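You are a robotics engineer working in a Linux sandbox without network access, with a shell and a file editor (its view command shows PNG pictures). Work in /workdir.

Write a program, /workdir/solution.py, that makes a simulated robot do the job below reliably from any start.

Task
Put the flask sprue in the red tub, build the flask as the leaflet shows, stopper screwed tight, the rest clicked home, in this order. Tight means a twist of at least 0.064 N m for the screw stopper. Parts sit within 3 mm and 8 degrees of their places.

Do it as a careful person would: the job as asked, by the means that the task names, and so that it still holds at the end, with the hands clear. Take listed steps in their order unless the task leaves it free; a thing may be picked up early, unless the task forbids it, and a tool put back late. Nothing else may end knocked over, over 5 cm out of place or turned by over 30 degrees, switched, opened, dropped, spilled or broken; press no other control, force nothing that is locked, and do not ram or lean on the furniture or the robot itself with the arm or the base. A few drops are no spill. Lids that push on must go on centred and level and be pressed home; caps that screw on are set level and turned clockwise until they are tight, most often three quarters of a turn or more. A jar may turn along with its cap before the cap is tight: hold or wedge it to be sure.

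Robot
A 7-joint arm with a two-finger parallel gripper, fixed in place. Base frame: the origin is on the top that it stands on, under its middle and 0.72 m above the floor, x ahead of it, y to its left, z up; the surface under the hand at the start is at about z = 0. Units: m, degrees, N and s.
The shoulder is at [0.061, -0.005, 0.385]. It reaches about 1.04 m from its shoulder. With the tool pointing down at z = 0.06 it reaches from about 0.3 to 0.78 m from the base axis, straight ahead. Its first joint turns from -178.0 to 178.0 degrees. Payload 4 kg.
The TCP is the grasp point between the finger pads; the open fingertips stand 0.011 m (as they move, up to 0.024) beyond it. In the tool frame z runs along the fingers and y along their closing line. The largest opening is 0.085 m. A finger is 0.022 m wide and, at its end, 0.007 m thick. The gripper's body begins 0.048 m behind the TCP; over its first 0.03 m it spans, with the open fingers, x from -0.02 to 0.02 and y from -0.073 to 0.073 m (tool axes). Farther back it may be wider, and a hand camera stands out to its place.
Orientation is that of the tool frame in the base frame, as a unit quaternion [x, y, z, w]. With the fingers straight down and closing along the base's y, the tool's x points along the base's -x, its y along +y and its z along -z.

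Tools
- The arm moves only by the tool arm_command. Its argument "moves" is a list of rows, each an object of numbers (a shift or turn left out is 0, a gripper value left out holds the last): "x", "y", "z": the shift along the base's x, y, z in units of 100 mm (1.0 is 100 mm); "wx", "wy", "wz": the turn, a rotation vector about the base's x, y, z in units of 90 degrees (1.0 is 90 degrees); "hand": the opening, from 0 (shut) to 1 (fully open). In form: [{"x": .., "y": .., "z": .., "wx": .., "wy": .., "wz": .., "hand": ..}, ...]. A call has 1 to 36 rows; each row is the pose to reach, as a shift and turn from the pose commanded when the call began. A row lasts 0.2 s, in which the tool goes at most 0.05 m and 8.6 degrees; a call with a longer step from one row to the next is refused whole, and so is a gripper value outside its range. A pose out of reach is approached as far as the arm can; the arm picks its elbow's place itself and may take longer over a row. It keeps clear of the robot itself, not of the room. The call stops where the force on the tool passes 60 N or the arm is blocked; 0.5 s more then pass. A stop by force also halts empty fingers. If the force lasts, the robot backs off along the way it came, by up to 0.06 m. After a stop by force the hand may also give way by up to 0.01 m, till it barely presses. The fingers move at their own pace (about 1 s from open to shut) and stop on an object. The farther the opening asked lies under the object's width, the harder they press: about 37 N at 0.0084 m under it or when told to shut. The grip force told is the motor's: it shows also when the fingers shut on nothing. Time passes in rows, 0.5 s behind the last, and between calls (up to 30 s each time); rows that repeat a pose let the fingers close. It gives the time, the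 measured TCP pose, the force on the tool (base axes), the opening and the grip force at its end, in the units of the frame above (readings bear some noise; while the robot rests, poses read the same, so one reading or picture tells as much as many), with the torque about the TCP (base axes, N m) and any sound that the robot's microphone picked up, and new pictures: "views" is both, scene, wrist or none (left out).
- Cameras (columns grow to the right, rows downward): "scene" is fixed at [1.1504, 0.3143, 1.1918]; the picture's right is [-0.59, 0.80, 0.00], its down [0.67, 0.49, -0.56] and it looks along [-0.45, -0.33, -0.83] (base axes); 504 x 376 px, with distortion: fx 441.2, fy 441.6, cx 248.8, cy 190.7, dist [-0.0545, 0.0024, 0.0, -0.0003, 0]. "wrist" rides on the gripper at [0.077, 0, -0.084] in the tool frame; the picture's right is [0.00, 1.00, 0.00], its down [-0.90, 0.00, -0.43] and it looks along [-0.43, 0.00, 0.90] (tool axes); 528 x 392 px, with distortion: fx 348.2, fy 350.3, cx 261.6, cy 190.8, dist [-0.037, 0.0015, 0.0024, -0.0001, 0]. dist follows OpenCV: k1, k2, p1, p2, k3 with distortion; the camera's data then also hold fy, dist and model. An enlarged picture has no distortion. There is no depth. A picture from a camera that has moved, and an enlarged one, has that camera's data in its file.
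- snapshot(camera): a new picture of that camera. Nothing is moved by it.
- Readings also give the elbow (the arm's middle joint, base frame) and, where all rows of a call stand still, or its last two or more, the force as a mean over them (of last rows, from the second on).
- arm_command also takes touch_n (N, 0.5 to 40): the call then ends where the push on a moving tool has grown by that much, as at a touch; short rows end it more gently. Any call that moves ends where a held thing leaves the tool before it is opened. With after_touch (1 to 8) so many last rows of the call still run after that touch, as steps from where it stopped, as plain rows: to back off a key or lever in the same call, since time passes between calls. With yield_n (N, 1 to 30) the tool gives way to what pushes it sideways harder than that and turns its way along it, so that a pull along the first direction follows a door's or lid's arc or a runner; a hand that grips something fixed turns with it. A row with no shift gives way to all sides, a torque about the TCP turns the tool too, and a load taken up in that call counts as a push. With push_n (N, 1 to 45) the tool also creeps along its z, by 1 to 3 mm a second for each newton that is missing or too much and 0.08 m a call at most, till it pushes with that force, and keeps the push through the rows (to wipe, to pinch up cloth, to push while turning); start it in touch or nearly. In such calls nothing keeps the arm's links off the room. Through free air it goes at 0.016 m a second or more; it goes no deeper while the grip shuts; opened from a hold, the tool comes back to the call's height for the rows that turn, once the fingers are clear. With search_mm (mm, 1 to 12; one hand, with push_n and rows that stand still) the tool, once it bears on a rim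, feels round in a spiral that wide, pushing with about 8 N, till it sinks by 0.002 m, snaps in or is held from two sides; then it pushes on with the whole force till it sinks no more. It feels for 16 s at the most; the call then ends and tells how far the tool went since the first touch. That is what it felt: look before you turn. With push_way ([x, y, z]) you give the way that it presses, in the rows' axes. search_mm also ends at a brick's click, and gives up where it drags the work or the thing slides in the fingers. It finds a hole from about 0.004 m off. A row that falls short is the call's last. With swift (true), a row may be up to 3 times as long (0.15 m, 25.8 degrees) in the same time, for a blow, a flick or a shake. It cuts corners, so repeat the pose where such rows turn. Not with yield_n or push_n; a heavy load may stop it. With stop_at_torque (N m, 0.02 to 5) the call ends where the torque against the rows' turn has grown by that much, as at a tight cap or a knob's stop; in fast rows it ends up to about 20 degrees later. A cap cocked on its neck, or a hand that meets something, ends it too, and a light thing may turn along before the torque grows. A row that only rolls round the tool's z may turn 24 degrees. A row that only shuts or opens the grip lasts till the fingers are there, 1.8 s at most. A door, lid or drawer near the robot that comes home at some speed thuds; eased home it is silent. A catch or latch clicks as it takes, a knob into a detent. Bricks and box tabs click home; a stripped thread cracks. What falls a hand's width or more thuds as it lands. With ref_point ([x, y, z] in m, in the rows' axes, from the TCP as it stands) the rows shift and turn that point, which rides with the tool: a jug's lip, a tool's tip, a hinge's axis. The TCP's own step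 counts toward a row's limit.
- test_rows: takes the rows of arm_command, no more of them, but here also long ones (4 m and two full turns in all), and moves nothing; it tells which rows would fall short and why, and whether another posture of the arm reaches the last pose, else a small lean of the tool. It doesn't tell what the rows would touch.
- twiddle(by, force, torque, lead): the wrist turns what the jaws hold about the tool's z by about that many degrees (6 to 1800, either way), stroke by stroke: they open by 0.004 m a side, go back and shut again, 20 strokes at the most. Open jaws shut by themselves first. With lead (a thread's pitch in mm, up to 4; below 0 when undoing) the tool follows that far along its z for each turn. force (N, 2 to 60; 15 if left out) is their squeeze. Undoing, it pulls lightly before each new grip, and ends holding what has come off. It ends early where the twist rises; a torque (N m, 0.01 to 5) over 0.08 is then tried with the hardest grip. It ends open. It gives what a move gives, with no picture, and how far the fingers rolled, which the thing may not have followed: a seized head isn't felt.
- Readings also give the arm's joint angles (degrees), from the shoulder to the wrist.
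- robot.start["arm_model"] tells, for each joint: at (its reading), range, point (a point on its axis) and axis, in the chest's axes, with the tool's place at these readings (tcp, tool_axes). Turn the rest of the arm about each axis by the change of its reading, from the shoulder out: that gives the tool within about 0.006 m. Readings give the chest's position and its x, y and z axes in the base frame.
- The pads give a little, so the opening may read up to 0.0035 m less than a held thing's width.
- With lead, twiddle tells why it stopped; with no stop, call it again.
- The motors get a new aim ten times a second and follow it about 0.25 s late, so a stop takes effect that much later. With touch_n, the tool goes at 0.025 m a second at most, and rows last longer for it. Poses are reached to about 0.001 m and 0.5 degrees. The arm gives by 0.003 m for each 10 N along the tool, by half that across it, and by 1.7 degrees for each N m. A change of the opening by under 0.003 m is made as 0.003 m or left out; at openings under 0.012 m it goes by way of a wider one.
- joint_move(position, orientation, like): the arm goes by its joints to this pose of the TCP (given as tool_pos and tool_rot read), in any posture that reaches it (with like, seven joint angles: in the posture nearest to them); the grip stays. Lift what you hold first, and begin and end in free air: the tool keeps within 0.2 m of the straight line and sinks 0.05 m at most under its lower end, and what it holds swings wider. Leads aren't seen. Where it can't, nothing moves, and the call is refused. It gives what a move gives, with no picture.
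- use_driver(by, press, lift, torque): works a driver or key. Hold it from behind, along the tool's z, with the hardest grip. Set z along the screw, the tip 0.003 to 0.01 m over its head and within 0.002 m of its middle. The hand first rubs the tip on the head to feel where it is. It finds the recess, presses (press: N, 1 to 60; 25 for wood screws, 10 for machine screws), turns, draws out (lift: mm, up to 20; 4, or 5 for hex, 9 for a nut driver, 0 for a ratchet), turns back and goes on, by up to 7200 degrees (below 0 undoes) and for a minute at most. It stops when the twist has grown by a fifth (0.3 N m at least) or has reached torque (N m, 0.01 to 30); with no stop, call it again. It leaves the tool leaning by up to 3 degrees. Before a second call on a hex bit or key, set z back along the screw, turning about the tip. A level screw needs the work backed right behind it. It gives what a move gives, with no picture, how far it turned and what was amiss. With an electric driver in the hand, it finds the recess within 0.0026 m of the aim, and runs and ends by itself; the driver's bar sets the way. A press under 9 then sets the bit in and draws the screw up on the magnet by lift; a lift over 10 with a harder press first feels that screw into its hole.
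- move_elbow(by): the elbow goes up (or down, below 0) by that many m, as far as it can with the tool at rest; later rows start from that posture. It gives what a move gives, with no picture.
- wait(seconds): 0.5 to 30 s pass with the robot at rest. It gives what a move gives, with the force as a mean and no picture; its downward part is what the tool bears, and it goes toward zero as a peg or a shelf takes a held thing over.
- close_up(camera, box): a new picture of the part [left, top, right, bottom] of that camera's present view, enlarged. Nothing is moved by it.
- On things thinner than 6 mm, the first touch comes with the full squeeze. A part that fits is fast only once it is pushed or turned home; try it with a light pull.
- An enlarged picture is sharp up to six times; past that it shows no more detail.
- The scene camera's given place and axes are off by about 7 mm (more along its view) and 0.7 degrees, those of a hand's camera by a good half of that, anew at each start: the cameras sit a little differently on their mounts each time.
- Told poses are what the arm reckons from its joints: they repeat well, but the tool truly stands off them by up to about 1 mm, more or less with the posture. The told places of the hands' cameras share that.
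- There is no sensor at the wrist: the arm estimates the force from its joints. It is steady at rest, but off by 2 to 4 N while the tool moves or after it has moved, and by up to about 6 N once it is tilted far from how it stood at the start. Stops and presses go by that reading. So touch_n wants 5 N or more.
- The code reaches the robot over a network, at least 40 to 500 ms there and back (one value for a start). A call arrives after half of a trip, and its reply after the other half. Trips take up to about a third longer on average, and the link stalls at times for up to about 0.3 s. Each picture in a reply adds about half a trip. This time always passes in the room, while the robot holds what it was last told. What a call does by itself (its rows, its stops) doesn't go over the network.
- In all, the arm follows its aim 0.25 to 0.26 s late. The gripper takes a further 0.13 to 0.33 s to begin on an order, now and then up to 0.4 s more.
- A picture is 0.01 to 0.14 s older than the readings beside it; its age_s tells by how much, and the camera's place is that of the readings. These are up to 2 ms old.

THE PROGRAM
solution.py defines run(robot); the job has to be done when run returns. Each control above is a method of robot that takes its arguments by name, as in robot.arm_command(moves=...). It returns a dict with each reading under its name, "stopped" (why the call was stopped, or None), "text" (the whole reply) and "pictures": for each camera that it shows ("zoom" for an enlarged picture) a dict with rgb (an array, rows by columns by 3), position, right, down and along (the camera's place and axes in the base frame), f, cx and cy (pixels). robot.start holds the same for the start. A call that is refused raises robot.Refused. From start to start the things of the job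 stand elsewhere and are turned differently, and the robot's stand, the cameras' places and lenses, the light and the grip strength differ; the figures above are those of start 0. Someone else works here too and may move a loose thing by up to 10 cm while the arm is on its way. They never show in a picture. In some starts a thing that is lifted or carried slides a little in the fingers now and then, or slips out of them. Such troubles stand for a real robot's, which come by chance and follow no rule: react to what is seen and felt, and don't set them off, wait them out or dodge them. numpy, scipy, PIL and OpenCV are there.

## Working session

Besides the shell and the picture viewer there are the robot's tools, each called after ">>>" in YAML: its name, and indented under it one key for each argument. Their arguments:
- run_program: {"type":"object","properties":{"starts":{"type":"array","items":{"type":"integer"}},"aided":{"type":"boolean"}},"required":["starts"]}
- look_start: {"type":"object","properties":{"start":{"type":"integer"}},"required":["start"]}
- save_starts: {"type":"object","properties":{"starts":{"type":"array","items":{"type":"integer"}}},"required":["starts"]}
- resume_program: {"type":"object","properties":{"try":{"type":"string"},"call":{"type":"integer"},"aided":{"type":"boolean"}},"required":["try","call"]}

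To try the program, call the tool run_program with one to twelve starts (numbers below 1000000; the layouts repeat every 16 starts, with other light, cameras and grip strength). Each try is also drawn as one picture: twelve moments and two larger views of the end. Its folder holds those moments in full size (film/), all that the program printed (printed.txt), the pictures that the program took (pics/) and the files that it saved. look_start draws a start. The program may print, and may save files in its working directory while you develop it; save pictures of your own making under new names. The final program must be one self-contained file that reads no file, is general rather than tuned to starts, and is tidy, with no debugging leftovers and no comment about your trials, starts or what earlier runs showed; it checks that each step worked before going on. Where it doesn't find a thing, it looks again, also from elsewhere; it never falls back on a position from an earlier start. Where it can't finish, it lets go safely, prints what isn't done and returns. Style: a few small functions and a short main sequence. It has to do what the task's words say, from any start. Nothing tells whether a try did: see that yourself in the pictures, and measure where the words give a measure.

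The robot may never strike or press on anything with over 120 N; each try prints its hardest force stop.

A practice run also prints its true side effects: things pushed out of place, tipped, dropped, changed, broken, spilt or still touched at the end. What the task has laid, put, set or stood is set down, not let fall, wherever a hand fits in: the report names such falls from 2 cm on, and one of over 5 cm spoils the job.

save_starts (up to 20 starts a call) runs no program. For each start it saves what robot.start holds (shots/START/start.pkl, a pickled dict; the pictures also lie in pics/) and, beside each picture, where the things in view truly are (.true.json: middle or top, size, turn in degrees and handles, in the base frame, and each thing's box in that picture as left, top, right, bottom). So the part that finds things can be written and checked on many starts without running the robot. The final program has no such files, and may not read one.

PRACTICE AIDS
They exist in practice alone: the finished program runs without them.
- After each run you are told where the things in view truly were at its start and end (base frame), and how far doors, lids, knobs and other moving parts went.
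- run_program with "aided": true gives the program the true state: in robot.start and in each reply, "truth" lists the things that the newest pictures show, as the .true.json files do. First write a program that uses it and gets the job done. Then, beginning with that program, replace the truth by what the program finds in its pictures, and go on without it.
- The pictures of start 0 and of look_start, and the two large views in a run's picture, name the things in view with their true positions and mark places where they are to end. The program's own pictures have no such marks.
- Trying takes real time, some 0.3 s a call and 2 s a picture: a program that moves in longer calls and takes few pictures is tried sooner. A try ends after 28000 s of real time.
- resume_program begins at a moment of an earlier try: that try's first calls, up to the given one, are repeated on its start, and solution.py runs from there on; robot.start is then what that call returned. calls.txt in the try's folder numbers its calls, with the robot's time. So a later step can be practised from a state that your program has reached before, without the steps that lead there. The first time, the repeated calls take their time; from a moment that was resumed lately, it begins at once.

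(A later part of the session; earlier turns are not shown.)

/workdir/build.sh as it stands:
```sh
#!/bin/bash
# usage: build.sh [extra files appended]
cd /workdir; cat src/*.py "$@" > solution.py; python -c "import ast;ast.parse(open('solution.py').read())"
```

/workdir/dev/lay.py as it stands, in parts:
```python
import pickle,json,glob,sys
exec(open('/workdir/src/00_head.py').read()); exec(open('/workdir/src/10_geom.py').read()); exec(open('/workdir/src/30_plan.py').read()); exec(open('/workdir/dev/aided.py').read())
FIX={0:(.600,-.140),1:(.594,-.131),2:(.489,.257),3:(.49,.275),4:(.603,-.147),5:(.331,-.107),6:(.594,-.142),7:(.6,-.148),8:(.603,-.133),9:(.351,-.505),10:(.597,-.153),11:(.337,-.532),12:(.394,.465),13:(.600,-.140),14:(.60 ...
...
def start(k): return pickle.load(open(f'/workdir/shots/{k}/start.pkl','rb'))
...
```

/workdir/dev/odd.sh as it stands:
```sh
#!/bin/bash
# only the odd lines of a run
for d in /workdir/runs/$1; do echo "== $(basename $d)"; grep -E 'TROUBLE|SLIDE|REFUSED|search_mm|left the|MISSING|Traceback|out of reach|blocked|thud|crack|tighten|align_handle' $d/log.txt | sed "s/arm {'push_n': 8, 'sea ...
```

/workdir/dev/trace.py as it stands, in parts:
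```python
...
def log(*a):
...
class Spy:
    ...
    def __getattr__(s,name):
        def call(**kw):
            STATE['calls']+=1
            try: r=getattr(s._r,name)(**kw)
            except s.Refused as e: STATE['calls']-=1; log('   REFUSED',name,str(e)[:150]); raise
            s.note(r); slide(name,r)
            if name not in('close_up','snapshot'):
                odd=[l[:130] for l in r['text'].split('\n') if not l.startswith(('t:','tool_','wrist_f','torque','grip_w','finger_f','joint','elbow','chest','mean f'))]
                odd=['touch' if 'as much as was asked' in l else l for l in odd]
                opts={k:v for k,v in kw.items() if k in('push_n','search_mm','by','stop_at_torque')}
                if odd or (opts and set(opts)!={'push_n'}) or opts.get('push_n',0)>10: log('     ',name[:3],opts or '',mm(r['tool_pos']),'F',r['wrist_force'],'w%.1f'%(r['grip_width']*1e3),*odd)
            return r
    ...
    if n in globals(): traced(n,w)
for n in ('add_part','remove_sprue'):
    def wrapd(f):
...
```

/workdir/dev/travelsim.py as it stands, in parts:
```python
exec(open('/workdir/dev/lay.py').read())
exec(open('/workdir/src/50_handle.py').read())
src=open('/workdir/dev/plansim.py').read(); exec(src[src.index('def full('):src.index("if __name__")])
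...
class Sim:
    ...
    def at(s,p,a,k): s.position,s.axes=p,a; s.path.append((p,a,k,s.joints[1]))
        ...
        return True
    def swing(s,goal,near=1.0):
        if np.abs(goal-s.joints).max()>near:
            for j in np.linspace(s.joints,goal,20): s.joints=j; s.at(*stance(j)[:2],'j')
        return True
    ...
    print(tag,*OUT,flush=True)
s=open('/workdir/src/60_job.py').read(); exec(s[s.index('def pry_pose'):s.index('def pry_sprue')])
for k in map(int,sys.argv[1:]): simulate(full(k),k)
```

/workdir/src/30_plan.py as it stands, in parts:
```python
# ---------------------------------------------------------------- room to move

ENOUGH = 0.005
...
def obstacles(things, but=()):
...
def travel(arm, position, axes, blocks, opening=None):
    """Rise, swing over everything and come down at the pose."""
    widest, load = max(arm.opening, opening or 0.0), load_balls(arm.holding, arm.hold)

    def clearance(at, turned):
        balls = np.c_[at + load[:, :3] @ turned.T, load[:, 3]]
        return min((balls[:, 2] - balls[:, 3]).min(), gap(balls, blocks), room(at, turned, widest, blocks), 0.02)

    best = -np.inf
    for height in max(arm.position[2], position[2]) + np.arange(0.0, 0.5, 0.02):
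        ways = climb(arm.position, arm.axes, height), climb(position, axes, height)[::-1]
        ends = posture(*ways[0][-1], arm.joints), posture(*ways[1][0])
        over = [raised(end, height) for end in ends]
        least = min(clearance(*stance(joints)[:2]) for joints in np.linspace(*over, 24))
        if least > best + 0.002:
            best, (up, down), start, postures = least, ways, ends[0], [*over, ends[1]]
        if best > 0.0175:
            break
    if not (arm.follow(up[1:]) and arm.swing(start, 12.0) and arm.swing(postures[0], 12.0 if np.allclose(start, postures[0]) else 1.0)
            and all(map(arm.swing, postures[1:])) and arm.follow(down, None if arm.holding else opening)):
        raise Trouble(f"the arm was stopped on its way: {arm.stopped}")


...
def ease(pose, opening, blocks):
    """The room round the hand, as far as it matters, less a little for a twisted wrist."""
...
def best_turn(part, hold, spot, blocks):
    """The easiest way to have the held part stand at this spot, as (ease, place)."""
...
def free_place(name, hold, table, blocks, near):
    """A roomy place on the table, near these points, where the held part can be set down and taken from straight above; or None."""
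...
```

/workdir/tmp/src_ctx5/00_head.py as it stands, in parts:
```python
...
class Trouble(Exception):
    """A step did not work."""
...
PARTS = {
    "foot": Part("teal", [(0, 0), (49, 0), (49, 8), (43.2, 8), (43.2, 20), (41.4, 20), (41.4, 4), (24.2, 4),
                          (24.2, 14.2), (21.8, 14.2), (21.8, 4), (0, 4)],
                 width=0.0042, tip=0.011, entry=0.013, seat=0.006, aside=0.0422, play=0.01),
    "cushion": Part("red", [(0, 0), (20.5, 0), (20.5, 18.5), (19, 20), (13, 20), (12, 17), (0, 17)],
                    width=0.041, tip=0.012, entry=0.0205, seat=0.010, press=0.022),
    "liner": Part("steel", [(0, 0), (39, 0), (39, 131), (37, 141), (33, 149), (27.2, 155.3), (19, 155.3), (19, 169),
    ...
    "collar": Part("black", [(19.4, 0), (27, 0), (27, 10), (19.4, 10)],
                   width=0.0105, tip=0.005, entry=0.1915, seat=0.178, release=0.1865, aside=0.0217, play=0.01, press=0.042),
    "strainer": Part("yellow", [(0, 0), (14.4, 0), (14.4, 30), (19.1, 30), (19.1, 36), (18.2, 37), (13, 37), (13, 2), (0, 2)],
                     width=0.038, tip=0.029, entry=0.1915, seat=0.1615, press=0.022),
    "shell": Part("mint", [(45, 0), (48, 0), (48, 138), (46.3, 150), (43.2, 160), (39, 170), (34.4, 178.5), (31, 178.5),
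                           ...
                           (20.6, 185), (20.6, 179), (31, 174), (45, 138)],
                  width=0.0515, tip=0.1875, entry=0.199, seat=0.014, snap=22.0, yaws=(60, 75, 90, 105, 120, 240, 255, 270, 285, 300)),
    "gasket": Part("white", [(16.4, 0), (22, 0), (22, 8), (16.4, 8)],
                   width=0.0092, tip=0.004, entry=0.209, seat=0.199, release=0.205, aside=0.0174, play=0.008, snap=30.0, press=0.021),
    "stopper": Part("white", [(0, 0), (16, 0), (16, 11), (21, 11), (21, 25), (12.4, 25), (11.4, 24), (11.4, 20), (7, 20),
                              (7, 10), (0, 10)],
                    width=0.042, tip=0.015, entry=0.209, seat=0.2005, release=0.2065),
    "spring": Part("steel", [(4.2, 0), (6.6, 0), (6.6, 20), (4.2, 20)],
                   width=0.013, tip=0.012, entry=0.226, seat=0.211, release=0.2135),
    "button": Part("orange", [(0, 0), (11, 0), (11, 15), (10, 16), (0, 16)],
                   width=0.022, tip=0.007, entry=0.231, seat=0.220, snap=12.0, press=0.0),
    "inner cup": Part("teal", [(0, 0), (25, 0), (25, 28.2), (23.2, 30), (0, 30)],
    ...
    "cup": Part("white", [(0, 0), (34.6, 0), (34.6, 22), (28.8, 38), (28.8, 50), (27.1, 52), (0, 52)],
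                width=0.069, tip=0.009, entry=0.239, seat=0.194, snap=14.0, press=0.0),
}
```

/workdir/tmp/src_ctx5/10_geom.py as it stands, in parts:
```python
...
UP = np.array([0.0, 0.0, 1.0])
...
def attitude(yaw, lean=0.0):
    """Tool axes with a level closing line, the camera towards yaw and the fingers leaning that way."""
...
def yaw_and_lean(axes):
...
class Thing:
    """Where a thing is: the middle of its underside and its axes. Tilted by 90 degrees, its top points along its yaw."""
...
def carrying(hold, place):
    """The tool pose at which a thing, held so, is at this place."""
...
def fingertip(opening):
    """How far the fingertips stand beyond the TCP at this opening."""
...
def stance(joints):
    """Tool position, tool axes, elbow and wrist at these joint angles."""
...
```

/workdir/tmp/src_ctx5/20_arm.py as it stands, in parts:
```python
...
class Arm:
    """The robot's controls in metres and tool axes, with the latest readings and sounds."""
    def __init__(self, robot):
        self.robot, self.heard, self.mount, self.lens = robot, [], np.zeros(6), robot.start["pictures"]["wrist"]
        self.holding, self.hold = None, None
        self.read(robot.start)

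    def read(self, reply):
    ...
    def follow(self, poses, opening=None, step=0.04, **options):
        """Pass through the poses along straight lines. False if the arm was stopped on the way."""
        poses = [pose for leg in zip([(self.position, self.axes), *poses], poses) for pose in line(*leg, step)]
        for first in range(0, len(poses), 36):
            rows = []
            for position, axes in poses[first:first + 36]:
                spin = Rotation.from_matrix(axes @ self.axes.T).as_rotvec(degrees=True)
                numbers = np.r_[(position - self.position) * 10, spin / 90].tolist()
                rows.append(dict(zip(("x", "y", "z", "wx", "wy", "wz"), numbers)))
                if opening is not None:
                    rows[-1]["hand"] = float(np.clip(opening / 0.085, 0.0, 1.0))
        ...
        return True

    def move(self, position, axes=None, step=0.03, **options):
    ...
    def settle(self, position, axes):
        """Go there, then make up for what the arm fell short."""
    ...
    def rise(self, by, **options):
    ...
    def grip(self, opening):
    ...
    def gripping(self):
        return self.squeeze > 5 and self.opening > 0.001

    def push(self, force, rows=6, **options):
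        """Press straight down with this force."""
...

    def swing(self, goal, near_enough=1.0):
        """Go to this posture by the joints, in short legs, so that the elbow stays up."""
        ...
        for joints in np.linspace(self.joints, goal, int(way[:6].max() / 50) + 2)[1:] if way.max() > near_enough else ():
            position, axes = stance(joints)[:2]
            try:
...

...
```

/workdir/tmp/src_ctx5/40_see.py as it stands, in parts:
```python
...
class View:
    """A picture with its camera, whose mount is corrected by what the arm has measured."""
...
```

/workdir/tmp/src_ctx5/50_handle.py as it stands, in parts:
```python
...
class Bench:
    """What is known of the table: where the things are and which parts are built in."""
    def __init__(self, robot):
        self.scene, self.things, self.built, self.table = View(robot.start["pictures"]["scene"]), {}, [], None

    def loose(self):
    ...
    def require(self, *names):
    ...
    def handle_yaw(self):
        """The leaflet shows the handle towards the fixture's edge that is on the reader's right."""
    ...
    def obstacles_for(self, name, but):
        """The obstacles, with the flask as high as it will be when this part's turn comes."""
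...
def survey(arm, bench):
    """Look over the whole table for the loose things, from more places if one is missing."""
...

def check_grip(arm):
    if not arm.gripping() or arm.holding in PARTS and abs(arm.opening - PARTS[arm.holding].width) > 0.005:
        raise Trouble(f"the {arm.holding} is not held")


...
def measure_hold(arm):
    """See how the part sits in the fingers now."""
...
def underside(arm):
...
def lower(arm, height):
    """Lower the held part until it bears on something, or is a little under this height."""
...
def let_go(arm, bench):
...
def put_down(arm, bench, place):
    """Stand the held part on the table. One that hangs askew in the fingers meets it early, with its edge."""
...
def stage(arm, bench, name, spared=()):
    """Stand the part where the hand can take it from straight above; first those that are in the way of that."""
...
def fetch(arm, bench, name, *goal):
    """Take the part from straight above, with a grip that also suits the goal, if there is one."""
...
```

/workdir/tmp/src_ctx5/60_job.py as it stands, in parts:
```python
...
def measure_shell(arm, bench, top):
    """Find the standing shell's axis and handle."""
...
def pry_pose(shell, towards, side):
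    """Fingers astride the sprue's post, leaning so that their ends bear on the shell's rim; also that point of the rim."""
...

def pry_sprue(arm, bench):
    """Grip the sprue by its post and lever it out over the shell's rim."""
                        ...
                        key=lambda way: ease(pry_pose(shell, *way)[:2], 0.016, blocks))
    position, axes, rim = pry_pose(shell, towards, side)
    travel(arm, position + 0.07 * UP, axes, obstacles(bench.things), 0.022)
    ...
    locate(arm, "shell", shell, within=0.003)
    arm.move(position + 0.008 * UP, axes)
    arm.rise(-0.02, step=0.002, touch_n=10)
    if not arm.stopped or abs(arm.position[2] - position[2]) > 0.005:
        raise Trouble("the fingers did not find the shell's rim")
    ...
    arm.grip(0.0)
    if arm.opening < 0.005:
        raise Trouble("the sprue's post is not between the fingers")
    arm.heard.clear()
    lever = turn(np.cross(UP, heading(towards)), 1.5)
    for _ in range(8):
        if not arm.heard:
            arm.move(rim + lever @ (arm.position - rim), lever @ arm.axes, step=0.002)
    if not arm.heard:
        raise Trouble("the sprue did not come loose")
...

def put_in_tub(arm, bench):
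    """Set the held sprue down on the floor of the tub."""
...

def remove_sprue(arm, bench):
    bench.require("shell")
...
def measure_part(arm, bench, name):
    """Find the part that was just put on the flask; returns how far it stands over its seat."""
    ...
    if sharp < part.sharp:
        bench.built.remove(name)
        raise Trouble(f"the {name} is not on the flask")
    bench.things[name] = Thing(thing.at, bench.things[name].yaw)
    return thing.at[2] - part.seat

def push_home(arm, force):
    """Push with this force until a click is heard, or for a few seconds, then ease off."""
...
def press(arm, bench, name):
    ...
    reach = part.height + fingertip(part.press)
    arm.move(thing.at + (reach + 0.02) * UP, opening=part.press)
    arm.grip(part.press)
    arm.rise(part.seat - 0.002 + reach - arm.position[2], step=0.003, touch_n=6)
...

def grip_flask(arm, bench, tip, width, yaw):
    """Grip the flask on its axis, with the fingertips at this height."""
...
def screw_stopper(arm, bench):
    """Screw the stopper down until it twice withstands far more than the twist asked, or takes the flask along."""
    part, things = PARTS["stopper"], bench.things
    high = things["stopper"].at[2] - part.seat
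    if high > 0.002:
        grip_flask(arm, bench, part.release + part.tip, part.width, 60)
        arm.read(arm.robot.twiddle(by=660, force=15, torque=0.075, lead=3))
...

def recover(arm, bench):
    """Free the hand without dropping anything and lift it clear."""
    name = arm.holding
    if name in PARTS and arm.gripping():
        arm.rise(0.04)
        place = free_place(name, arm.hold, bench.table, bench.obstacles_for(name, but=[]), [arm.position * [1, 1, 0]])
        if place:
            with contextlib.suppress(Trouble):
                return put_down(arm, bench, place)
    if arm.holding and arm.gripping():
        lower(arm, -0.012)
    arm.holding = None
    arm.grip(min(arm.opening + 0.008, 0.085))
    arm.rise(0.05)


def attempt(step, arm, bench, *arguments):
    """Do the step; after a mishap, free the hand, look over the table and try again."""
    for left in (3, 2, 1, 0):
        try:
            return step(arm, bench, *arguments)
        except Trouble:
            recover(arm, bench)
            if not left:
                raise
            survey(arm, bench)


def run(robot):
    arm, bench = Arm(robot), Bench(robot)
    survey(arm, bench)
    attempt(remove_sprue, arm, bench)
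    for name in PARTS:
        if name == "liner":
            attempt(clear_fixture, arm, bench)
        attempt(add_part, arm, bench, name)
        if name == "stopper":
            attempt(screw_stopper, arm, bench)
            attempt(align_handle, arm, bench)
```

```bash
cd /workdir && for d in runs/042_start0 runs/043_start{1,2,5,10}; do echo "== $d"; awk '/add_part/ && !/STATE/{p=$4} /search_mm/{sub(/.*went since the first touch:/,""); print p, $0}' $d/log.txt | cut -c1-130; done; for d in runs/042_start0 runs/043_start{1,2,5,10}; do grep -E 'set_on (collar|gasket|spring|stopper|cushion)' $d/log.txt | sed 's/  */ /g' | cut -d' ' -f4- | cut -c1-150 | sed 's/-> None |//'; done
```

```text
== runs/042_start0
shell  [-0.0004, 0.0029, -0.0111] stopped in row 3: it sank and bears again, or is held from two sides; the commanded pose is now 
shell  [-0.0005, 0.0004, -0.0003]
shell  [0.0001, -0.0001, -0.0002]
spring  [-0.0045, -0.0018, -0.0065] stopped in row 3: it sank and bears again, or is held from two sides; the commanded pose is no
== runs/043_start1
gasket  [0.0, 0.0008, -0.0027]
== runs/043_start2
== runs/043_start5
shell  [0.0011, -0.0007, -0.0114] stopped in row 3: it sank and bears again, or is held from two sides; the commanded pose is now 
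shell  [-0.0005, -0.0002, -0.0005]
shell  [-0.0006, -0.0015, -0.0006]
shell  [-0.0003, -0.0024, -0.0002]
shell  [-0.0002, -0.0016, -0.0005]
== runs/043_start10
cushion (600.5 -140.3 10.0)y-15  (600.4 -140.9 10.1)y-15 w40.0 TRUE(600.0 -141.0 10.0) y-153.0 t0
collar (599.4 -140.7 186.5)y-15  (600.9 -140.8 186.4)y-15 w10.4 TRUE(601.0 -141.0 186.0) y23.0 t0
gasket (600.3 -139.7 205.0)y-30  (600.4 -139.7 204.4)y-30 w9.2 TRUE(600.0 -140.0 205.0) y-153.0 t1
stopper (600.6 -139.7 206.5)y-15  (601.2 -139.9 205.9)y-15 w41.2 TRUE(600.0 -140.0 206.5) y56.0 t0
spring (600.5 -139.8 213.5)y-30  (597.1 -140.6 209.5)y-30 w12.4 TRUE(601.0 -142.0 214.0) y62.0 t10
cushion (601.8 -142.1 10.0)y-15  (601.7 -142.1 9.8)y-15 w39.5 sq16 TRUE(601.0 -141.0 10.0) y-16.0 t0
collar (601.8 -142.5 186.5)y-15  (601.9 -142.9 185.7)y-15 w10.4 sq21 TRUE(601.0 -142.0 186.0) y-22.0 t0
gasket (601.9 -141.9 205.0)y120  (603.0 -140.2 203.9)y120 w3.1 sq0 TRUE(599.0 -138.0 206.0) y93.0 t21
stopper (601.8 -142.1 206.5)y-30  (601.6 -142.0 206.2)y-30 w42.1 sq21 TRUE(600.0 -141.0 206.5) y-10.0 t0
spring (601.6 -142.0 213.5)y-15  (601.7 -142.1 212.8)y-15 w12.5 sq21 TRUE(601.0 -141.0 213.0) y-151.0 t0
cushion (499.5 259.0 10.0)y0  (499.4 258.1 10.1)y0 w40.0 sq12 TRUE(500.0 258.0 10.0) y52.0 t0
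collar (500.2 259.4 186.5)y0  (500.7 259.6 185.9)y0 w10.9 sq21 TRUE(501.0 259.0 186.0) y27.0 t0
gasket (499.3 259.0 205.0)y-45  (499.8 259.1 203.9)y-45 w9.1 sq20 TRUE(500.0 259.0 204.0) y143.0 t1
stopper (500.1 259.1 206.5)y-30  (500.2 259.8 206.0)y-30 w41.6 sq18 TRUE(501.0 260.0 206.5) y-55.0 t0
spring (500.5 260.3 213.5)y-90  (500.4 260.8 212.5)y-90 w12.8 sq20 TRUE(501.0 261.0 213.0) y-84.0 t1
cushion (350.8 -109.3 10.0)y90  (351.1 -109.4 9.8)y90 w39.7 sq12 TRUE(351.0 -109.0 10.0) y-30.0 t0
collar (352.3 -109.5 186.5)y15  (352.1 -109.3 186.4)y15 w10.4 sq18 TRUE(352.0 -109.0 187.0) y-57.0 t1
gasket (351.2 -109.0 205.0)y30  (351.1 -109.2 204.1)y30 w9.3 sq23 TRUE(351.0 -109.0 209.0) y-123.0 t180
stopper (351.2 -109.6 206.5)y75  (350.7 -109.7 205.8)y75 w40.3 sq20 TRUE(351.0 -109.0 206.5) y180.0 t0
spring (350.8 -108.9 213.5)y30  (350.3 -109.5 212.9)y30 w12.8 sq18 TRUE(350.0 -109.0 213.0) y174.0 t0
cushion (601.3 -140.1 10.0)y-15  (601.8 -140.2 9.8)y-15 w39.6 sq13 TRUE(601.0 -139.0 10.0) y78.0 t0
collar (601.5 -138.7 186.5)y-15  (602.5 -139.5 186.4)y-15 w10.4 sq21 TRUE(602.0 -139.0 187.0) y-56.0 t0
gasket (601.6 -140.2 205.0)y120  (601.7 -140.4 204.4)y120 w8.8 sq25 TRUE(601.0 -140.0 205.0) y128.0 t0
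stopper (601.8 -140.3 206.5)y-60  (602.3 -141.1 206.2)y-60 w41.2 sq20 TRUE(601.0 -140.0 206.5) y55.0 t0
spring (601.6 -140.8 213.5)y-30  (601.8 -140.6 213.1)y-30 w12.7 sq20 TRUE(601.0 -140.0 213.0) y95.0 t0
```

```bash
cd /workdir && python - <<'EOF'
def sub(f,old,new,cnt=1):
    s=open(f).read(); assert old in s,(f,old); open(f,'w').write(s.replace(old,new,cnt))
def between(f,a,b,new):
    s=open(f).read(); i=s.index(a); j=s.index(b,i) if b else len(s); open(f,'w').write(s[:i]+new+s[j:])
f='src/00_head.py'
sub(f,'width=0.0042, tip=0.011,','width=0.0042, tip=0.0097,')
sub(f,'width=0.041, tip=0.012, entry=0.0205, seat=0.010, press','width=0.041, tip=0.006, entry=0.0205, seat=0.010, release=0.0145, press')
sub(f,'tip=0.005, entry=0.1915, seat=0.178, release=0.1865','tip=0.002, entry=0.1915, seat=0.178, release=0.1895')
sub(f,'tip=0.029, entry=0.1915, seat=0.1615, press','tip=0.023, entry=0.1915, seat=0.1615, release=0.166, press')
sub(f,'seat=0.014, snap=22.0, yaws=(60,','seat=0.014, snap=26.0, press=0.042,\n                  yaws=(60,')
sub(f,'tip=0.004, entry=0.209, seat=0.199, release=0.205,','tip=0.0013, entry=0.209, seat=0.199, release=0.2077,')
sub(f,'width=0.042, tip=0.015,','width=0.042, tip=0.0125,')
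sub(f,'tip=0.012, entry=0.226, seat=0.211, release=0.2135','tip=0.009, entry=0.226, seat=0.211, release=0.2165')
sub(f,'snap=12.0','snap=15.0'); sub(f,'snap=14.0','snap=15.0')
f='src/20_arm.py'
sub(f,'self.holding, self.hold = None, None','self.holding, self.hold, self.asked = None, None, 0.085')
sub(f,'''        poses = [pose for leg''','''        self.asked = self.asked if opening is None else opening
        poses = [pose for leg''')
sub(f,'''        return self.squeeze > 5 and self.opening > 0.001
''','''        return self.opening > self.asked + 0.002

    def has_heard(self, sound):
        return any(sound in sounds for sounds in self.heard)
''')
between(f,'    def swing(','            position, axes = stance','''    def swing(self, goal):
        """Go to this posture by the joints, in short legs, so that the elbow stays up."""
        way = np.abs(goal - self.joints)
        there = way.max() < 12 and np.linalg.norm(stance(goal)[0] - self.position) < 0.01
        for joints in () if there else np.linspace(self.joints, goal, int(way[:6].max() / 50) + 2)[1:]:
''')
f='src/30_plan.py'
between(f,'            best, (up, down), start','        raise Trouble(f"the arm was stopped','''            best, (up, down), postures = least, ways, [ends[0], *over, ends[1]]
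        if best > 0.0175:
            break
    if not (arm.follow(up[1:]) and all(map(arm.swing, postures)) and arm.follow(down, None if arm.holding else opening)):
''')
f='src/50_handle.py'
sub(f,'''        self.scene, self.things, self.built, self.table = View(robot.start["pictures"]["scene"]), {}, [], None
''','''        self.scene, self.table = View(robot.start["pictures"]["scene"]), None
        self.things, self.built, self.pried = {}, [], False
''')
f='src/60_job.py'
between(f,'def pry_sprue(','    position, axes, rim =','''def pry_sprue(arm, bench, towards, side):
    """Grip the sprue by its post and lever it out over the shell's rim."""
    shell = bench.things["shell"]
''')
sub(f,'''    arm.move(position + 0.008 * UP, axes)
    arm.rise(-0.02''','''    arm.move(position + 0.008 * UP, axes)
    arm.grip(0.014)
    arm.rise(-0.02''')
sub(f,'''    if arm.opening < 0.005:
        raise Trouble("the sprue's post''','''    if not arm.gripping():
        raise Trouble("the sprue's post''')
sub(f,'''        if not arm.heard:
            arm.move(rim''','''        if not arm.has_heard("pop"):
            arm.move(rim''')
sub(f,'''    if not arm.heard:
        raise Trouble("the sprue did not come loose")
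''','''    if not arm.has_heard("pop"):
        raise Trouble("the sprue did not come loose")
    bench.pried = True
''')
sub(f,'''    if arm.opening < 0.005:
        raise Trouble("the sprue is not held")
''','''    check_grip(arm)
''')
between(f,'def remove_sprue(','# ------','''def take_sprue(arm, bench):
    """Pry along the sprue's crossbar, which runs towards the handle, so that the fingertips go down beside it."""
    bench.require("shell")
    for _ in range(3):
        if not bench.things["shell"].lying:
            measure_shell(arm, bench, 0.248)
            shell, blocks = bench.things["shell"], obstacles(bench.things, but=["shell"])
            free, *way = max((ease(pry_pose(shell, *way)[:2], 0.016, blocks), *way)
                             for way in itertools.product((shell.yaw, shell.yaw + 180), (1, -1)))
            if free > ENOUGH:
                return pry_sprue(arm, bench, *way)
        stage(arm, bench, "shell")
    raise Trouble("the hand cannot get at the sprue")


def remove_sprue(arm, bench):
    if not bench.pried:
        take_sprue(arm, bench)
    check_grip(arm)
    put_in_tub(arm, bench)


''')
between(f,'def push_home(','def grip_flask(','''def push_home(arm, part):
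    """Push the part down, harder each time if it is to click and has not, then ease off."""
    for force in part.snap * np.array([1.0, 1.4, 1.8]) if part.snap else [8.0]:
        if not arm.has_heard("snap"):
            arm.push(min(float(force), 42.0), rows=8)
    arm.push(2, rows=5)


def press(arm, bench, name):
    """Press the part down with the fingertips."""
    part, thing = PARTS[name], bench.things[name]
    reach = part.height + fingertip(part.press)
    arm.move(thing.at + (reach + 0.02) * UP, opening=part.press)
    arm.grip(part.press)
    arm.rise(part.seat - 0.002 + reach - arm.position[2], step=0.003, touch_n=6)
    push_home(arm, part)
    bench.things[name] = Thing(np.r_[thing.at[:2], max(arm.position[2] - reach, part.seat)], thing.yaw)
    arm.rise(0.04)


def set_on(arm, bench, name, place):
    """Lower the held part into the flask, feeling for the way in if it bears on a rim."""
    part = PARTS[name]
    position, axes = carrying(arm.hold, place)
    above = (part.entry + 0.008 - place.at[2]) * UP
    travel(arm, position + above, axes, obstacles(bench.things))
    check_grip(arm)
    measure_hold(arm)
    position, axes = carrying(arm.hold, place)
    arm.settle(position + above, axes)
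    for slid in (0.0025, 0.0025, 0.008, 0.008):
        lower(arm, part.release)
        if underside(arm) < part.release + slid or not arm.gripping():
            return
        arm.push(8, rows=3, search_mm=4)
        arm.push(2, rows=3)
        if underside(arm) > part.release + slid:
            arm.move(np.r_[position[:2], arm.position[2] + 0.002], step=0.002)
    raise Trouble(f"the {name} does not go in")


def put_on(arm, bench, name, place):
    """Bring the part to the flask and let go of it there."""
    part = PARTS[name]
    if name == "shell":
        fetch(arm, bench, name, place)
    else:
        fetch(arm, bench, name)
        place = best_turn(part, arm.hold, place.at, obstacles(bench.things, but=["fixture", *bench.built]))[1]
    set_on(arm, bench, name, place)
    if part.snap and part.release == part.seat and arm.gripping():
        push_home(arm, part)
    let_go(arm, bench)


def add_part(arm, bench, name):
    """Put the part on the flask, press it home and see that it is. One that fell and is not on the table may be on the flask."""
    part, things = PARTS[name], bench.things
    if name not in bench.built:
        base = things["foot" if name == "shell" else bench.built[-1] if bench.built else "fixture"]
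        place = Thing(np.r_[base.at[:2], part.release], bench.handle_yaw())
        arm.heard.clear()
        if name in things:
            put_on(arm, bench, name, place)
        things.setdefault(name, place)
        bench.built.append(name)
    for _ in range(3):
        if part.press is not None and not arm.has_heard("snap"):
            press(arm, bench, name)
        home = measure_part(arm, bench, name) < 0.002 + (name == "stopper") * (part.release - part.seat)
        if home and (arm.has_heard("snap") or not part.snap):
            return
    if not home:
        raise Trouble(f"the {name} is not home")
    print(f"The {name} is down on its seat, but no click was heard.")


''')
sub(f,'''    arm.move(thing.at + (reach + 0.02) * UP, opening=part.press)
''','''    travel(arm, thing.at + (reach + 0.03) * UP, attitude(yaw_and_lean(arm.axes)[0]), obstacles(bench.things))
''')
sub(f,'''        bench.built.remove(name)
''','''        bench.built.remove(name)
        del bench.things[name]
''')
between(f,'def recover(',None,'''def recover(arm, bench):
    """Free the hand without dropping anything and lift it clear."""
    name = arm.holding
    if name in PARTS and arm.gripping():
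        arm.rise(0.04)
        place = free_place(name, arm.hold, bench.table, bench.obstacles_for(name, but=[]), [arm.position * [1, 1, 0]])
        if place:
            with contextlib.suppress(Trouble):
                return put_down(arm, bench, place)
    if arm.holding and arm.gripping():
        lower(arm, -0.012)
    arm.holding = None
    arm.grip(min(arm.opening + 0.008, 0.085))
    arm.rise(0.05)


def attempt(step, arm, bench, *arguments):
    """Do the step; after a mishap, free the hand, look over the table and try again."""
    for left in (4, 3, 2, 1, 0):
        try:
            if left < 4 or not bench.things:
                survey(arm, bench)
            return step(arm, bench, *arguments)
        except (Trouble, arm.robot.Refused):
            if not (left and arm.holding == "sprue" and arm.gripping()):
                recover(arm, bench)
            if not left:
                raise


def run(robot):
    arm, bench = Arm(robot), Bench(robot)
    try:
        attempt(remove_sprue, arm, bench)
        for name in PARTS:
            if name == "liner":
                attempt(clear_fixture, arm, bench)
            attempt(add_part, arm, bench, name)
            if name == "stopper":
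                attempt(screw_stopper, arm, bench)
                attempt(align_handle, arm, bench)
    except (Trouble, robot.Refused) as trouble:
        print(f"Not finished: {trouble}. Not built in: {', '.join(bench.loose()) or 'nothing'}.")
    arm.rise(0.08)
''')
EOF
sed -n '/^def swing/,/^$/p' src/20_arm.py; sed -i 's/def swing(s,goal,near=1.0)/def swing(s,goal,near=1.0)/' dev/travelsim.py; sed -i "s/for n in ('add_part','remove_sprue'):/for n in ('add_part','remove_sprue'):/" dev/trace.py; ./build.sh dev/trace.py && (python dev/travelsim.py 0 1 2 3 4 5 6 7 > tmp/o1 2>&1 &  python dev/travelsim.py 8 9 10 11 13 14 15 > tmp/o2 2>&1; wait); cat tmp/o1 tmp/o2 | tr '\n' ';'
```

```text
0;1 to shell:100(top426,j2 -4);2;3;4;5 on shell:29(top446,j2 -2);6;7 to shell:113(top425,j2 -2);8;9;10;11;13;14;15 to shell:109(top426,j2 -2);
```

```bash
cd /workdir && python - <<'EOF'
f='src/60_job.py'; s=open(f).read()
s=s.replace('''    part, things = PARTS["stopper"], bench.things
    high = things["stopper"].at[2] - part.seat
    if high > 0.002:
''','''    part, things = PARTS["stopper"], bench.things
    add_part(arm, bench, "stopper")
    if things["stopper"].at[2] > part.seat + 0.002:
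''')
s=s.replace('''            attempt(add_part, arm, bench, name)
            if name == "stopper":
                attempt(screw_stopper, arm, bench)
                attempt(align_handle, arm, bench)
''','''            if name == "stopper":
                attempt(screw_stopper, arm, bench)
                attempt(align_handle, arm, bench)
            else:
                attempt(add_part, arm, bench, name)
''')
open(f,'w').write(s)
f='dev/trace.py'; s=open(f).read()
s=s.replace("""                odd=['touch'""","""                if STATE['arm'] and STATE['arm'].holding and 'finger_force' in r and r['finger_force']<8 and r['grip_width']>STATE['arm'].asked+0.002 and r['grip_width']<PARTS.get(STATE['arm'].holding,PARTS['foot']).width+0.005: log('   ~SLACK',STATE['arm'].holding,r['finger_force'])
                odd=['touch'""")
open(f,'w').write(s)
EOF
sed -i 's/TROUBLE|SLIDE|/TROUBLE|SLIDE|SLACK|/' dev/odd.sh; python -m pyflakes solution.py 2>/dev/null | head; ./build.sh dev/trace.py
```

```text
(no output)
```

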